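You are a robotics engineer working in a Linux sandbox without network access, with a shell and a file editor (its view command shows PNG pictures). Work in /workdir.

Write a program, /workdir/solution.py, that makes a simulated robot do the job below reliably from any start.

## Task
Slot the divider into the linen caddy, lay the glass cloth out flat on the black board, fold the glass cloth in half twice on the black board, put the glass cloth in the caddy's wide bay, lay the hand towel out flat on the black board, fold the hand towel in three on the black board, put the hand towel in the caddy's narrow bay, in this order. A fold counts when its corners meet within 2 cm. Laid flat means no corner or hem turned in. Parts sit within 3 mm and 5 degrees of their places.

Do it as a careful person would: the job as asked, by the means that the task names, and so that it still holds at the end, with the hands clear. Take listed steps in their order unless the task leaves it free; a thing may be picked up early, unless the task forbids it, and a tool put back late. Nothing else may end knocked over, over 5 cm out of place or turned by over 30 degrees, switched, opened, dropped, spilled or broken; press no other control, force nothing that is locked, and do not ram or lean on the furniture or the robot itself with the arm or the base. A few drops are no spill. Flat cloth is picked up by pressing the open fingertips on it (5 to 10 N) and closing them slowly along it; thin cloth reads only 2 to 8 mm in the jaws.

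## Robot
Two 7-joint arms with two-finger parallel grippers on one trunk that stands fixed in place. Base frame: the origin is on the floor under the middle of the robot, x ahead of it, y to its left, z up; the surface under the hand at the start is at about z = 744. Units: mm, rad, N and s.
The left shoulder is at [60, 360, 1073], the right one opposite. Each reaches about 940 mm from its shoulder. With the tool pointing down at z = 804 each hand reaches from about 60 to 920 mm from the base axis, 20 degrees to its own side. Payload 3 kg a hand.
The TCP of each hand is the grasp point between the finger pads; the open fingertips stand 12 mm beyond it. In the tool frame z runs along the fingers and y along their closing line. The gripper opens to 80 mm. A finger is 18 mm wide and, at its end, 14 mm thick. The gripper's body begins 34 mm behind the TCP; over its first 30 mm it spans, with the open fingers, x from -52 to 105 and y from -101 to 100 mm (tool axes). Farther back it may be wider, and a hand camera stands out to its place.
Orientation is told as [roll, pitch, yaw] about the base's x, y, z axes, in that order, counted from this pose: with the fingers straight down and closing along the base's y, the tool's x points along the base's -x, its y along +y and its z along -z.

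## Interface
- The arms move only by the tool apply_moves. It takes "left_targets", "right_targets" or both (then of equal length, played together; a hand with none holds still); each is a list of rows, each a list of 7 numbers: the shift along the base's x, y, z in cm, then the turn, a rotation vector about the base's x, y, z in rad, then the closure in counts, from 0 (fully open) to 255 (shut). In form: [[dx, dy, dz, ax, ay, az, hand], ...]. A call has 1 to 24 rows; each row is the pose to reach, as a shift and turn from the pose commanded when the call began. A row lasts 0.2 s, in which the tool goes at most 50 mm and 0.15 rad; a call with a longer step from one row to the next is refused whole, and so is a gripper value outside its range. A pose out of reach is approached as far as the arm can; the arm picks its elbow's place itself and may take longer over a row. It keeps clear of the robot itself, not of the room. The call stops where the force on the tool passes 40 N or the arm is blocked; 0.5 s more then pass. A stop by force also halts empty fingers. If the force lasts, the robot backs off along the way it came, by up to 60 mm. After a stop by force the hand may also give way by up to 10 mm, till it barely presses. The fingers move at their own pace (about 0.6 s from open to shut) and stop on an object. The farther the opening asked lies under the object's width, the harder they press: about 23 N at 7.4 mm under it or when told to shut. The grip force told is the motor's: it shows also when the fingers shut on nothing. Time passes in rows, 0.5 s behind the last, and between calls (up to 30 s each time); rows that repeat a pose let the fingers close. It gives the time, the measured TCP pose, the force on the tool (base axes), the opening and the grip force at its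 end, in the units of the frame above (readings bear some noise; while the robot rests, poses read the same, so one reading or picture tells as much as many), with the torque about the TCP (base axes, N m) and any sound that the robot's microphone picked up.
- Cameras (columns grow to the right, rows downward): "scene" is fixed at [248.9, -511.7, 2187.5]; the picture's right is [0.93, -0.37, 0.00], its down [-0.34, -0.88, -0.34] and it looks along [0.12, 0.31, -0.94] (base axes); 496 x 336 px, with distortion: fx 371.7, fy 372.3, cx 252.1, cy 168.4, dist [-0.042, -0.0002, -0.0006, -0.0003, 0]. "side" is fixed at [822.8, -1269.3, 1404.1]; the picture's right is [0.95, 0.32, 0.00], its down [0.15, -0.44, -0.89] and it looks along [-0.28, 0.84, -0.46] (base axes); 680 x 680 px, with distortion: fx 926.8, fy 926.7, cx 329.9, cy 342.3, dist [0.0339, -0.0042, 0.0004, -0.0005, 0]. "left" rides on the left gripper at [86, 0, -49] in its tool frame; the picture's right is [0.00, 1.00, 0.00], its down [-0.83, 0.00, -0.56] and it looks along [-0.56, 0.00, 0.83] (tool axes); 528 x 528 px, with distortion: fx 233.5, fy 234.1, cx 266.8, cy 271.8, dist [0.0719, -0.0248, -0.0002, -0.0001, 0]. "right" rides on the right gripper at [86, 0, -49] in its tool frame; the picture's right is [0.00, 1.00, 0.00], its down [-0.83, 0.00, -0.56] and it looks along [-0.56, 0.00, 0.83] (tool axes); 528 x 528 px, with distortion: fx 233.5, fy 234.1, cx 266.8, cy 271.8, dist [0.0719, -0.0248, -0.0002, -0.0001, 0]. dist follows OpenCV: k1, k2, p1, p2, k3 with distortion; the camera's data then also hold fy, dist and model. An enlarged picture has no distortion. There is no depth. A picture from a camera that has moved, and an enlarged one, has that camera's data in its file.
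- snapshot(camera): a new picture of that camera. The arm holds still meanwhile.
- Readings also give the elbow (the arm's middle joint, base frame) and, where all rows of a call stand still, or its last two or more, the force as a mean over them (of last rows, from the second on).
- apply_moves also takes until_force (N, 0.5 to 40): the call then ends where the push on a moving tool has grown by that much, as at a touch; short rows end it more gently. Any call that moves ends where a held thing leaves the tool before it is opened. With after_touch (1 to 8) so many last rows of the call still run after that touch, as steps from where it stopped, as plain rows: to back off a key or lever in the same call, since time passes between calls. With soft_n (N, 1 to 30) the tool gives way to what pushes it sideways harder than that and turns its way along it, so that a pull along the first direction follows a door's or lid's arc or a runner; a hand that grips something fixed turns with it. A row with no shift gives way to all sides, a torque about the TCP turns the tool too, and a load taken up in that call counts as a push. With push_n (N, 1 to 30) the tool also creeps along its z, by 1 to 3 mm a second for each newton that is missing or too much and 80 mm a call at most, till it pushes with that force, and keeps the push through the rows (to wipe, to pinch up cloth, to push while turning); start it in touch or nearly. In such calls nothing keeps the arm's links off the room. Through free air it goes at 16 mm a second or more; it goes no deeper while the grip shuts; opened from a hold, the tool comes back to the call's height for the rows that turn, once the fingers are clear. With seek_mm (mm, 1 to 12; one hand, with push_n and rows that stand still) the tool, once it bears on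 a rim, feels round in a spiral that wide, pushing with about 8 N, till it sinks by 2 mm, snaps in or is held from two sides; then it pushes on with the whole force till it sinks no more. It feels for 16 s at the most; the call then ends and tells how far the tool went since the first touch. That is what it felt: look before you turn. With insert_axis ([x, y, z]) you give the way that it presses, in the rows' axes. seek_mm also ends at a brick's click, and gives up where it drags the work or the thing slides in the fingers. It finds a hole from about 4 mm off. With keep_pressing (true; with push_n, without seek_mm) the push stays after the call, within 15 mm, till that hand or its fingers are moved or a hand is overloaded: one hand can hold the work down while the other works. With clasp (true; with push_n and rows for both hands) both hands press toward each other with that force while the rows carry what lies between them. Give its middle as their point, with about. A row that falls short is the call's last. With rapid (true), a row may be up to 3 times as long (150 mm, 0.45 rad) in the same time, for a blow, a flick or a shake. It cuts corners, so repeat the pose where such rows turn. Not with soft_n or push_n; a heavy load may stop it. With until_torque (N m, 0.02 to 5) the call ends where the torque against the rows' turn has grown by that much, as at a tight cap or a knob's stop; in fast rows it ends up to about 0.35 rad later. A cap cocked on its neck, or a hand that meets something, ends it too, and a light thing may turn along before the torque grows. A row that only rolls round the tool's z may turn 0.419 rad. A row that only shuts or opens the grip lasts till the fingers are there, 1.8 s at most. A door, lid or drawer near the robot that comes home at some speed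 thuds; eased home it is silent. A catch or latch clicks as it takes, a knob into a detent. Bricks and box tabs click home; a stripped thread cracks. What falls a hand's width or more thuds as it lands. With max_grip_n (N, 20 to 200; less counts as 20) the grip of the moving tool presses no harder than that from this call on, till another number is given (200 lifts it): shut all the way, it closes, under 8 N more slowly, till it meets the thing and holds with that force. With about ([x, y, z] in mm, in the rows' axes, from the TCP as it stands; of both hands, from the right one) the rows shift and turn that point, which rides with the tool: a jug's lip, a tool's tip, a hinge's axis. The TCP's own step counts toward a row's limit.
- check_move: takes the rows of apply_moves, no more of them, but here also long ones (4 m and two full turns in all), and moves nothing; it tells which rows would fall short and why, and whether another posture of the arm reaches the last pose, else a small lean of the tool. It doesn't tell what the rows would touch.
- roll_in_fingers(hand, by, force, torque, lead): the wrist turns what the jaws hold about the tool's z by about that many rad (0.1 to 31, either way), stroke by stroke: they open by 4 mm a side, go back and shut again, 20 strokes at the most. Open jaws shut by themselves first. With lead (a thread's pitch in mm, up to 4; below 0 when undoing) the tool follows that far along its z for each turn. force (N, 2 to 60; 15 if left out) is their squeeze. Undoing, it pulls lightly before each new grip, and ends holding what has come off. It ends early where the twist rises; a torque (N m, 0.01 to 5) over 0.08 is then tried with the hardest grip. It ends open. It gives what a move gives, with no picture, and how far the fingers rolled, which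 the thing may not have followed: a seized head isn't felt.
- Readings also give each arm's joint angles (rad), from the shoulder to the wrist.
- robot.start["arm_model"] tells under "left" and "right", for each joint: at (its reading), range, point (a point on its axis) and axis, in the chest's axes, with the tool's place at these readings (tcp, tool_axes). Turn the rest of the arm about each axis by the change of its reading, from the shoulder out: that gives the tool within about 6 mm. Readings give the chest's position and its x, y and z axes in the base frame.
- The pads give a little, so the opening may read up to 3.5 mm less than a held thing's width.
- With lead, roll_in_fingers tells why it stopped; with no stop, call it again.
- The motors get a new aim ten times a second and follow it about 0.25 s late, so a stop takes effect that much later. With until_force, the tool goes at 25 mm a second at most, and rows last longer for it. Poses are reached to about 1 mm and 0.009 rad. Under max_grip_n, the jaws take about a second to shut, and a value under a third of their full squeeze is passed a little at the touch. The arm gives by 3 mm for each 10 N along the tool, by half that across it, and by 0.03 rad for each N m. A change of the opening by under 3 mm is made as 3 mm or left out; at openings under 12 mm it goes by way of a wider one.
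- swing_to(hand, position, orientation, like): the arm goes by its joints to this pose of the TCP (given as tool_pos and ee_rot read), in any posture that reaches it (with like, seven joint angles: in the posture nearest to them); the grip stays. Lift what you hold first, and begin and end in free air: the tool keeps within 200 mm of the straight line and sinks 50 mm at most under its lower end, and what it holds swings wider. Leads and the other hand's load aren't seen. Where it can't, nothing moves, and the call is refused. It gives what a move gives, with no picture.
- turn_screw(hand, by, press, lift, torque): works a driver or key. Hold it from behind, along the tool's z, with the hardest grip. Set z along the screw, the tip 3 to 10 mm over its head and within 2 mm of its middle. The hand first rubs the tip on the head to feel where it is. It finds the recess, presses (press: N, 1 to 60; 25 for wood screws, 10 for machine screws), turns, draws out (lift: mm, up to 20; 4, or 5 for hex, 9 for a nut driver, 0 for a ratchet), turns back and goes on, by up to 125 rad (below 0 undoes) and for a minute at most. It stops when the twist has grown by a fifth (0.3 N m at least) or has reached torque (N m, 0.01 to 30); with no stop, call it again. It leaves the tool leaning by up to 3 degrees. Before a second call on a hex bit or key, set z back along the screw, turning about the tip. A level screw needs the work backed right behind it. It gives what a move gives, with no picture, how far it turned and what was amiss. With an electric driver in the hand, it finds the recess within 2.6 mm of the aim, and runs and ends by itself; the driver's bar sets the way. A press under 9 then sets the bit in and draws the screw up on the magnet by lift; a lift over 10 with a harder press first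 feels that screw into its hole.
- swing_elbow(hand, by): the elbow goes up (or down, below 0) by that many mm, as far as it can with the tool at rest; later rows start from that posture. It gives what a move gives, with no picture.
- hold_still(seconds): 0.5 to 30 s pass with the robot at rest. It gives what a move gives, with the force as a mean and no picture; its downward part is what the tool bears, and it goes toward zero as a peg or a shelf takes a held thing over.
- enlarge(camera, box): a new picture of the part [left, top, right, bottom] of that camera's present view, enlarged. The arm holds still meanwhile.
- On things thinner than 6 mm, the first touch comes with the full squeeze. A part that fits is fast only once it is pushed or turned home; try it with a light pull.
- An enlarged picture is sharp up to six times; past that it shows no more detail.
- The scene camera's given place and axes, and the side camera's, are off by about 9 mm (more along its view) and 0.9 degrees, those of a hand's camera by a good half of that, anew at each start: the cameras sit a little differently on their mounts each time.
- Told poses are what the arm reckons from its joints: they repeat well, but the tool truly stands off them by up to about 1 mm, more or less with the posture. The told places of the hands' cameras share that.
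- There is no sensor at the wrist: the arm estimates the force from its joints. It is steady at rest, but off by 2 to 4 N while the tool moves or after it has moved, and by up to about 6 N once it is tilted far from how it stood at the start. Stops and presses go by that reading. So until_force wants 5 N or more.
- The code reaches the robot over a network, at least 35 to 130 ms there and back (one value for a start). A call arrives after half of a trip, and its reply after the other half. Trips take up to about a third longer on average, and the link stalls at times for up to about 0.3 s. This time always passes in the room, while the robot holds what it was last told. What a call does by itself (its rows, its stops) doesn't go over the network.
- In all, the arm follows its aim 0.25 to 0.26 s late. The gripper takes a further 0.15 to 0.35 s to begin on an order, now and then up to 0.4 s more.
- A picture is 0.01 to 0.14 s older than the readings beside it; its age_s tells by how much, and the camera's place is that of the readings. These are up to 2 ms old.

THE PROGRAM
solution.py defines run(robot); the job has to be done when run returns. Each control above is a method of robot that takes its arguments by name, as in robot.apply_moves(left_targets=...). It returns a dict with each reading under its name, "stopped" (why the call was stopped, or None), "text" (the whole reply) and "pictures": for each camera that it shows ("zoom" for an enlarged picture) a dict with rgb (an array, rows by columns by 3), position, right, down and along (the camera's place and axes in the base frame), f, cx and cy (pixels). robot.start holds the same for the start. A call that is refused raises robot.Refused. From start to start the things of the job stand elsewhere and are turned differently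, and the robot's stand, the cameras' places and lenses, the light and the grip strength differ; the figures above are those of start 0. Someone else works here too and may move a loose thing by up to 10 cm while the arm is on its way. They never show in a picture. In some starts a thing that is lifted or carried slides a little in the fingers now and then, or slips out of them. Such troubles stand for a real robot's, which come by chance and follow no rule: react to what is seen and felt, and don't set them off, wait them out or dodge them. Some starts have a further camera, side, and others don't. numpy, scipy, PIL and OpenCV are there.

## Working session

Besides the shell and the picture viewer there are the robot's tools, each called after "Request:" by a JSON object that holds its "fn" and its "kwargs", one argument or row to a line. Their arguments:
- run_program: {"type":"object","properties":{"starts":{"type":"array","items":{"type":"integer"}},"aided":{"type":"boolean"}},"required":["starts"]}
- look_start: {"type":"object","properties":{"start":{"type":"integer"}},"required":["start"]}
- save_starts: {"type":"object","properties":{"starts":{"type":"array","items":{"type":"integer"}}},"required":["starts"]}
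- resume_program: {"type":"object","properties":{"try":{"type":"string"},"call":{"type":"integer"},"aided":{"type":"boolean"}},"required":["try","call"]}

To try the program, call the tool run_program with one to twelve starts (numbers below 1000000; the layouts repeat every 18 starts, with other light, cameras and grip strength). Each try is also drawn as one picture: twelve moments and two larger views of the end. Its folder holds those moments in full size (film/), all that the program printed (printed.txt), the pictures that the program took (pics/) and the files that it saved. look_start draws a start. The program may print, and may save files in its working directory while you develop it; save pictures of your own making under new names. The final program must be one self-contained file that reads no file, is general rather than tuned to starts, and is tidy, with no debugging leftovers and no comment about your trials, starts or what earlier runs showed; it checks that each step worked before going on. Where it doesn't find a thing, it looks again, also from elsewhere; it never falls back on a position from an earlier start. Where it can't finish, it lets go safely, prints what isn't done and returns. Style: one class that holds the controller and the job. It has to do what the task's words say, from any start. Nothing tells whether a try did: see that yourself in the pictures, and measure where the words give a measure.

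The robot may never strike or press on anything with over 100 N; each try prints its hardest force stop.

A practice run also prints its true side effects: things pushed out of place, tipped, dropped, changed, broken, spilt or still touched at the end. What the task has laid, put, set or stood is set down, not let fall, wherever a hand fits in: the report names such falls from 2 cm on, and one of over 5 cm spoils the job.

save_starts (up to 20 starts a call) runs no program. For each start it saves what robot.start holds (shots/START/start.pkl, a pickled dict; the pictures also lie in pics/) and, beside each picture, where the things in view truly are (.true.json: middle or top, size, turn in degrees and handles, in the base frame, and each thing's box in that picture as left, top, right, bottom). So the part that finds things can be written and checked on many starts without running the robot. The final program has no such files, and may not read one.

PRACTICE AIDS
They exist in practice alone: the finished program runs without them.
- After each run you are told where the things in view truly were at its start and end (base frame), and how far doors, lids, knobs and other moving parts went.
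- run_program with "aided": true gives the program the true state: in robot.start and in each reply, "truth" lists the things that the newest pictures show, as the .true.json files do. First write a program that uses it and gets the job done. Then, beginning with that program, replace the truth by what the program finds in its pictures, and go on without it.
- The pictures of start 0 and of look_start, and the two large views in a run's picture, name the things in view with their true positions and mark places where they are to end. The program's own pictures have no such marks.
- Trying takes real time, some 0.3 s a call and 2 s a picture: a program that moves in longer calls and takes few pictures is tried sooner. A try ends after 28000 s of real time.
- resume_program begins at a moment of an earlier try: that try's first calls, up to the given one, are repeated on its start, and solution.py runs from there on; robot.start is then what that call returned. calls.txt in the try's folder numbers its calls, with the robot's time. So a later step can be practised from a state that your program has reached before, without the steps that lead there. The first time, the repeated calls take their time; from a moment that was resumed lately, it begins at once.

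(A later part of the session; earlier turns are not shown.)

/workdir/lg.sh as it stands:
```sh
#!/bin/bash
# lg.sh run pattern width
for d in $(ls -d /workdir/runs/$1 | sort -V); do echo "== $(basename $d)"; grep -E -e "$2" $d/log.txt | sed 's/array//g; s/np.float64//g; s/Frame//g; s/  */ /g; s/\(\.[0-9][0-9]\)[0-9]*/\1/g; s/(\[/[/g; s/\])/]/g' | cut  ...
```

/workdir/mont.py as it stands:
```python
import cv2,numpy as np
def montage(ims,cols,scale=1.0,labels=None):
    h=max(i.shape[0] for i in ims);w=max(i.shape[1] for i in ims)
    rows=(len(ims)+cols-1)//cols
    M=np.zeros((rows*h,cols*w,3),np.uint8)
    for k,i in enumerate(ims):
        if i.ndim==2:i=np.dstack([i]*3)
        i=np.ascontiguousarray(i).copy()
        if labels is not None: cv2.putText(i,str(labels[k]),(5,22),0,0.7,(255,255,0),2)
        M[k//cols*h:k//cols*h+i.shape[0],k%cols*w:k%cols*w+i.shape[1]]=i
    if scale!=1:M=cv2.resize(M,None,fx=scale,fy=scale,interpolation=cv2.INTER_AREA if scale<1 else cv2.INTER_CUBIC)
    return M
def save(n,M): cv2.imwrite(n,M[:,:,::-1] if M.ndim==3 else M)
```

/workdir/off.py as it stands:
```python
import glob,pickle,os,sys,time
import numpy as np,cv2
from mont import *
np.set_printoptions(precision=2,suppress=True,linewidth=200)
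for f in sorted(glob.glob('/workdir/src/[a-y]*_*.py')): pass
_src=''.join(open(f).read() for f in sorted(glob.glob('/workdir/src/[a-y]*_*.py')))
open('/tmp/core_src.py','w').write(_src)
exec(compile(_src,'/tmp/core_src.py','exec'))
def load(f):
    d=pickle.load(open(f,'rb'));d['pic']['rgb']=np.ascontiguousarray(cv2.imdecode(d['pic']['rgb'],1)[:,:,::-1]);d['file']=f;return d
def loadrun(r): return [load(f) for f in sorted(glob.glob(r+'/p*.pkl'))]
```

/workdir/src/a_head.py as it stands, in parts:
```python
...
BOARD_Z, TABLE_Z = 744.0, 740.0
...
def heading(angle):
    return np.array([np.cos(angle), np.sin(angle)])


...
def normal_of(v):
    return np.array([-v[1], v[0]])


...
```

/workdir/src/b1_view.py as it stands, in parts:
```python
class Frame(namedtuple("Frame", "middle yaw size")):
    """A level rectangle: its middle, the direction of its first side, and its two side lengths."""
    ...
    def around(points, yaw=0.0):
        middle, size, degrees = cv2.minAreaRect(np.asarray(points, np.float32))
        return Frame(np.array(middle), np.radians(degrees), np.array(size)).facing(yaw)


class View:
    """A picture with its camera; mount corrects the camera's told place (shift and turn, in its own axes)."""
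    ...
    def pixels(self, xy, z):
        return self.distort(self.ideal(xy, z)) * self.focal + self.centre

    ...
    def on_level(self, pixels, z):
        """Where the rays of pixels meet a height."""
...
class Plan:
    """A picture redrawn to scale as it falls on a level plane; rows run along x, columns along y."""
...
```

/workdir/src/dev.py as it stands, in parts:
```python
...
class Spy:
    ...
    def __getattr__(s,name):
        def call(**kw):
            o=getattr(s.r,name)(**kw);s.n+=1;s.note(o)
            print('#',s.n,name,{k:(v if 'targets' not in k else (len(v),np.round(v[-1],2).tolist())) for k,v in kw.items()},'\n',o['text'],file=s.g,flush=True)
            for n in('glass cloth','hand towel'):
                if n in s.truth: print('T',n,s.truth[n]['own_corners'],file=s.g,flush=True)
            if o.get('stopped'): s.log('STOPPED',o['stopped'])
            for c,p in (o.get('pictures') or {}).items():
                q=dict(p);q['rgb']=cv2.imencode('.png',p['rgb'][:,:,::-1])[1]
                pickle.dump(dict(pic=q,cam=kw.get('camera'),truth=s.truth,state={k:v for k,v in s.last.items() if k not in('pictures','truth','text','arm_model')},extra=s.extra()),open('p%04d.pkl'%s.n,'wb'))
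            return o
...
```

View /workdir/start0/pics/000_side.png

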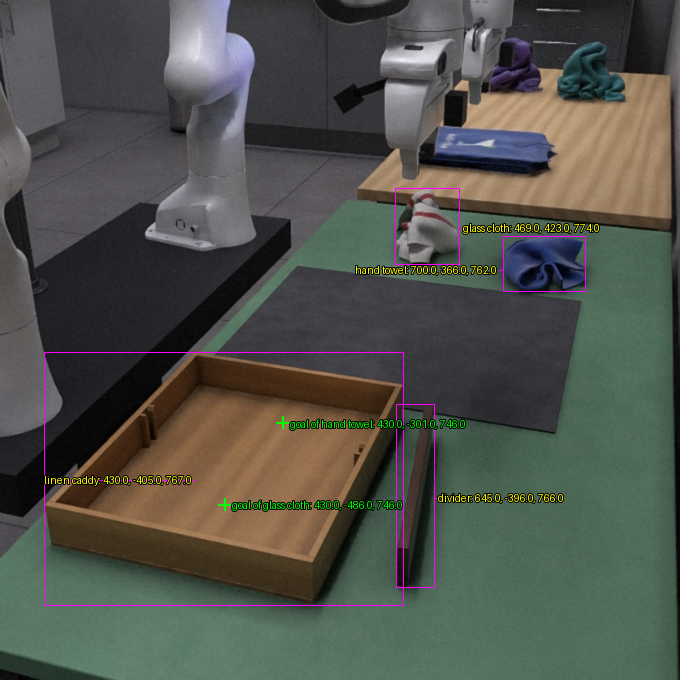

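```bash
cd /workdir; cat > ov.py <<'EOF'
from off import *
# ov.py out run [tags] : plan-view overlays of each look
def overlay(run,dfile,size=420,reach=300):
    d=pickle.load(open(dfile,'rb'));n=d['n']
    fs=[f for f in sorted(glob.glob(run+'/p*.pkl')) if int(f[-8:-4])<=n]
    p=load(fs[-1]);cam=p['cam'];v=View(p['pic'],p['extra']['mount'].get(cam))
    mid=Frame.around(d['outline']).middle if d.get('outline') is not None else d['middle']
    step=2*reach/size
    pl=Plan(v,mid,reach,BOARD_Z+2,step)
    im=np.ascontiguousarray((pl.rgb*pl.seen[...,None])[::-1,::-1].astype(np.uint8))
    N=im.shape[0]
    P=lambda xy:(int(round(N-1-(xy[1]-pl.origin[1])/step)),int(round(N-1-(xy[0]-pl.origin[0])/step)))
    if d.get('outline') is not None:
        for q in d['outline'][::3]: cv2.circle(im,P(q),0,(0,255,0),-1)
    for at,inw,tr,*_ in d.get('tips',[]):
        cv2.line(im,P(at),P(at+20*inw),(255,255,0),1);cv2.putText(im,'%.1f'%tr,P(at-12*inw),0,.4,(255,255,0),1)
    if d.get('truth'):
        for i,c in enumerate(d['truth']['own_corners']):
            q=v.on_level(v.pixels(np.array(c[:2]),c[2]),BOARD_Z+2)
            cv2.circle(im,P(q),4,(255,0,255),1);cv2.putText(im,'ABCD'[i],P(q+(4,-4)),0,.45,(255,0,255),1)
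    for f in glob.glob(run+'/d%04d_*.pkl'%n):
        e=pickle.load(open(f,'rb'))
        for h,ps in (e.get('poses') or {}).items():
            c=normal_of(heading(ps[1]))*ps[2]/2
            cv2.line(im,P(ps[0][:2]-c),P(ps[0][:2]+c),(0,255,255) if h=='left' else (255,128,0),2)
    return im
if __name__=='__main__':
    ims=[];lab=[]
    for run in sys.argv[3:]:
        for f in sorted(glob.glob(run+'/d*_look.pkl')):
            ims.append(overlay(run,f,int(sys.argv[2])));lab.append(run.split('start')[-1]+':'+f[-13:-9].lstrip('0'))
    save('view/a.png',montage(ims,int(sys.argv[1]),1,lab))
EOF
python3 ov.py 6 330 runs/006_start{0,2,4,6,8}; ./lg.sh '006_start[02468]' 'pinched|\] taut|STOPPED.*(left the|40 N)' 150
```

```text
== 006_start0
[26 45|94] pinched [('left', [516.6, 412.1, 754.6], 3.8, 7.5)]
[37 75|259] pinched [('left', [413.6, 410.1, 756.2], 5.2, 2.8), ('right', [454.8, 167.9, 756.6], 3.2, 22.5)]
[40 84|341] taut 388.90 [([-0.9, -3.7, 2.3], 2.8), ([2.9, 1.3, 1.7], 3.2)]
[53 104|446] STOPPED stopped in row 8 (right hand): the force on the tool passed its limit at 40 N (the readings are from after the stop); the command
[54 106|457] pinched [('left', [527.4, 164.7, 757.9], 0.0, 18.3), ('right', [ 699. , -129.8, 755.5], 3.2, 23.1)]
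[64 122|520] pinched [('left', [524.8, 149.6, 757.3], 2.4, 18.6)]
[75 153|667] pinched [('left', [478.7, 387.7, 751.8], 2.4, 20.8), ('right', [550.9, 2.2, 757.7], 3.4, 23.6)]
[78 159|707] taut 436.60 [([ 1.1, -3.2, 0.8], 2.4), ([0.5, 3.4, 0.9], 3.4)]
[91 192|822] pinched [('left', [495.3, 204.9, 757.4], 2.8, 21.5), ('right', [ 510.3, -182. , 758.6], 2.8, 9.4)]
[94 197|848] taut 396.20 [([-0.2, -3.8, 1.6], 2.8), ([0.1, 1.1, 0.3], 2.8)]
== 006_start2
[24 44|89] pinched [('left', [424.9, 501. , 755. ], 6.2, 4.5)]
[35 73|244] pinched [('left', [526.9, 383.5, 754.5], 7.3, 4.6), ('right', [512.8, 31.3, 757.6], 3.0, 21.1)]
[38 79|309] taut 376.60 [([ 0.5, -2.3, -0.6], 4.3), ([1.4, 2.4, 1.3], 3.0)]
[51 110|478] STOPPED stopped in row 9 (right hand): the force on the tool passed its limit at 40 N (the readings are from after the stop); the command
[52 112|495] pinched [('left', [549. , 149.8, 757.7], 2.7, 21.4), ('right', [ 670.8, -151.2, 756.9], 2.7, 20.9)]
[55 121|590] taut 485.90 [([-0.3, 0.7, 0.1], 2.7), ([ 0.9, -0.2, -0.5], 2.7)]
[66 138|675] STOPPED stopped in row 7 (right hand): the force on the tool passed its limit at 40 N (the readings are from after the stop); the command
[67 145|708] pinched [('left', [555.4, 152.2, 758.5], 1.9, 0.0), ('right', [ 662.1, -181.3, 756.2], 2.7, 21.6)]
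[77 164|759] pinched [('right', [534.2, -42.9, 757.8], 2.4, 20.7)]
[88 189|872] pinched [('left', [448.9, 88.2, 757.8], 2.7, 21.0), ('right', [ 720. , -150.8, 758.7], 4.3, 20.8)]
[91 195|901] taut 370.20 [([ 1.7, -1.3, -0.3], 2.7), ([-0.4, 3.4, 1. ], 4.3)]
== 006_start4
[24 49|116] pinched [('left', [445.3, 248.4, 754.5], 0.0, 16.8), ('right', [406.5, 43.5, 758.1], 2.6, 33.2)]
[34 67|167] pinched [('right', [397.8, 20.5, 756.3], 2.9, 45.2)]
[45 90|311] pinched [('left', [ 583. , -160.2, 759.3], 2.6, 27.8), ('right', [ 733.4, -434.6, 758.2], 4.5, 40.9)]
[48 97|387] taut 358.20 [([ 0.7, -2.5, 2.6], 2.6), ([-2.6, 3.8, 1.2], 4.5)]
[61 125|565] pinched [('left', [677.3, -42.9, 758.2], 2.9, 45.2), ('right', [ 583.2, -355. , 757.5], 2.6, 39.6)]
[64 136|667] taut 478.70 [([-0.3, -2.3, 1. ], 2.9), ([-1.7, 2.2, 0.5], 2.6)]
[77 163|790] pinched [('left', [488.2, 30.5, 754.8], 8.0, 6.2), ('right', [ 587.2, -269.7, 758.1], 0.0, 28.9)]
[87 177|839] pinched [('right', [ 477.6, -199.7, 762.5], 0.0, 34.4)]
== 006_start6
[24 37|67] pinched [('left', [455.9, 481.9, 758.4], 2.3, 25.5)]
[37 70|183] pinched [('left', [569.3, 409. , 753.9], 1.9, 18.2), ('right', [530.8, 53.3, 757.9], 2.8, 16.2)]
[40 76|229] taut 377.50 [([-0.7, 1.3, 0.6], 1.9), ([-0.1, 1.8, 1.1], 2.8)]
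[51 98|348] pinched [('left', [766.9, 197.6, 756.6], 10.9, 26.0), ('right', [ 752. , -161.7, 758.3], 2.9, 25.9)]
[54 105|403] taut 378.20 [([ 0.2, -1.6, 1.3], 3.2), ([-0.7, 4.3, 0. ], 2.9)]
[67 130|549] pinched [('left', [755.3, 210.6, 756.5], 2.6, 22.7), ('right', [ 790.7, -148.2, 758.7], 1.8, 26.7)]
[70 138|631] STOPPED stopped in row 11 (right hand): the held thing left the tool; the commanded pose is now the measured one
[70 138|631] taut 437.80 [([ 1.1, -1.5, -1.3], 2.6), ([-1.1, 0.9, 1.6], 0.0)]
[80 161|736] pinched [('left', [406.4, 207.3, 760.6], 3.4, 26.5)]
[91 195|893] pinched [('left', [581.9, 391.8, 755.2], 4.6, 17.2), ('right', [598.2, 78.5, 759. ], 6.0, 25.9)]
[94 200|930] taut 339.80 [([ 0.1, -0.9, 0.7], 4.5), ([1.1, 1.4, 2.9], 5.9)]
== 006_start8
[24 47|90] pinched [('right', [489.5, -3.8, 754. ], 4.9, 33.7)]
[35 68|192] pinched [('right', [ 674.5, -295.2, 758.3], 0.0, 26.8)]
[42 83|274] pinched [('right', [ 783.9, -508.7, 760.8], 7.2, 5.3)]
[53 124|532] pinched [('left', [ 574.3, -177.5, 757.4], 2.9, 23.2), ('right', [ 752.1, -505.1, 757.6], 3.2, 23.6)]
[64 147|665] pinched [('right', [ 434.5, -131.6, 755.6], 3.4, 33.8)]
[75 170|777] pinched [('right', [ 486. , -259.3, 759.3], 11.1, 32.0)]
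```

View /workdir/view/a.png

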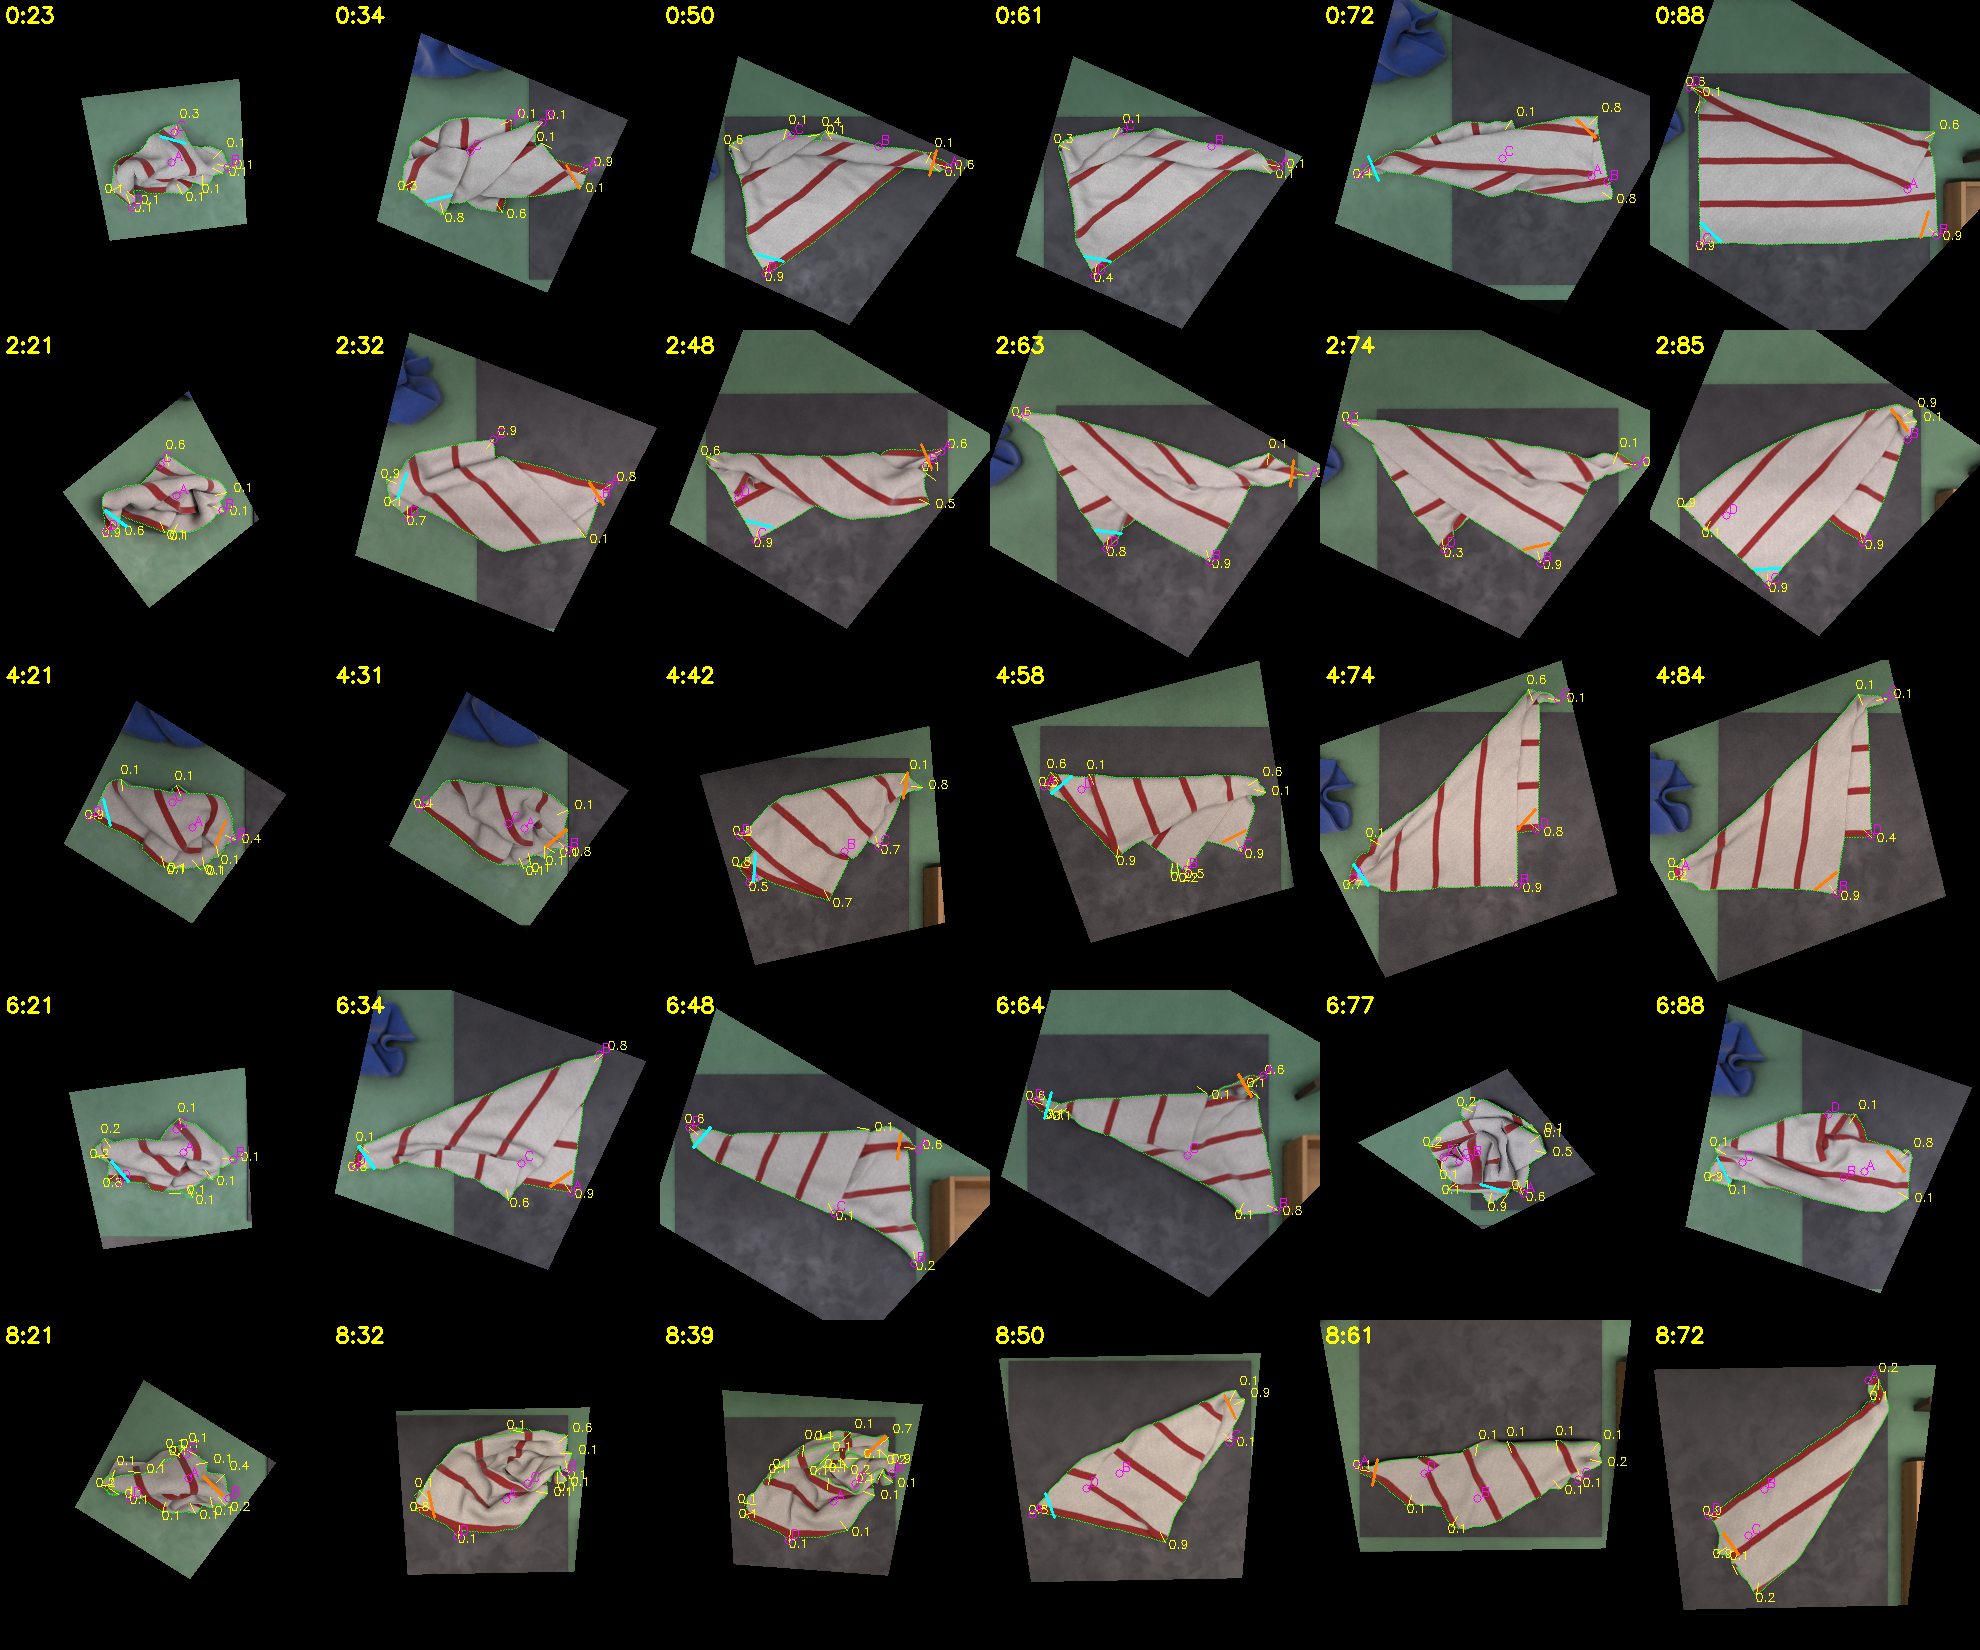

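```bash
cd /workdir; python3 ov.py 6 300 runs/006_start{1,3,5,7,9,17}; cp view/a.png view/b.png; cat > sd.py <<'EOF'
from off import *
# side pictures cropped round the hands
ims=[];lab=[]
for run in sys.argv[3:]:
    for f in sorted(glob.glob(run+'/p*.pkl')):
        p=load(f)
        if p['cam']!='side':continue
        im=p['pic']['rgb'];S=int(sys.argv[2])
        ims.append(cv2.resize(im,None,fx=S/max(im.shape),fy=S/max(im.shape),interpolation=cv2.INTER_AREA));lab.append(run.split('start')[-1]+':'+f[-8:-4].lstrip('0'))
save('view/a.png',montage(ims,int(sys.argv[1]),1,lab));print(len(ims))
EOF
python3 sd.py 5 380 runs/006_start*
```

```text
35
```

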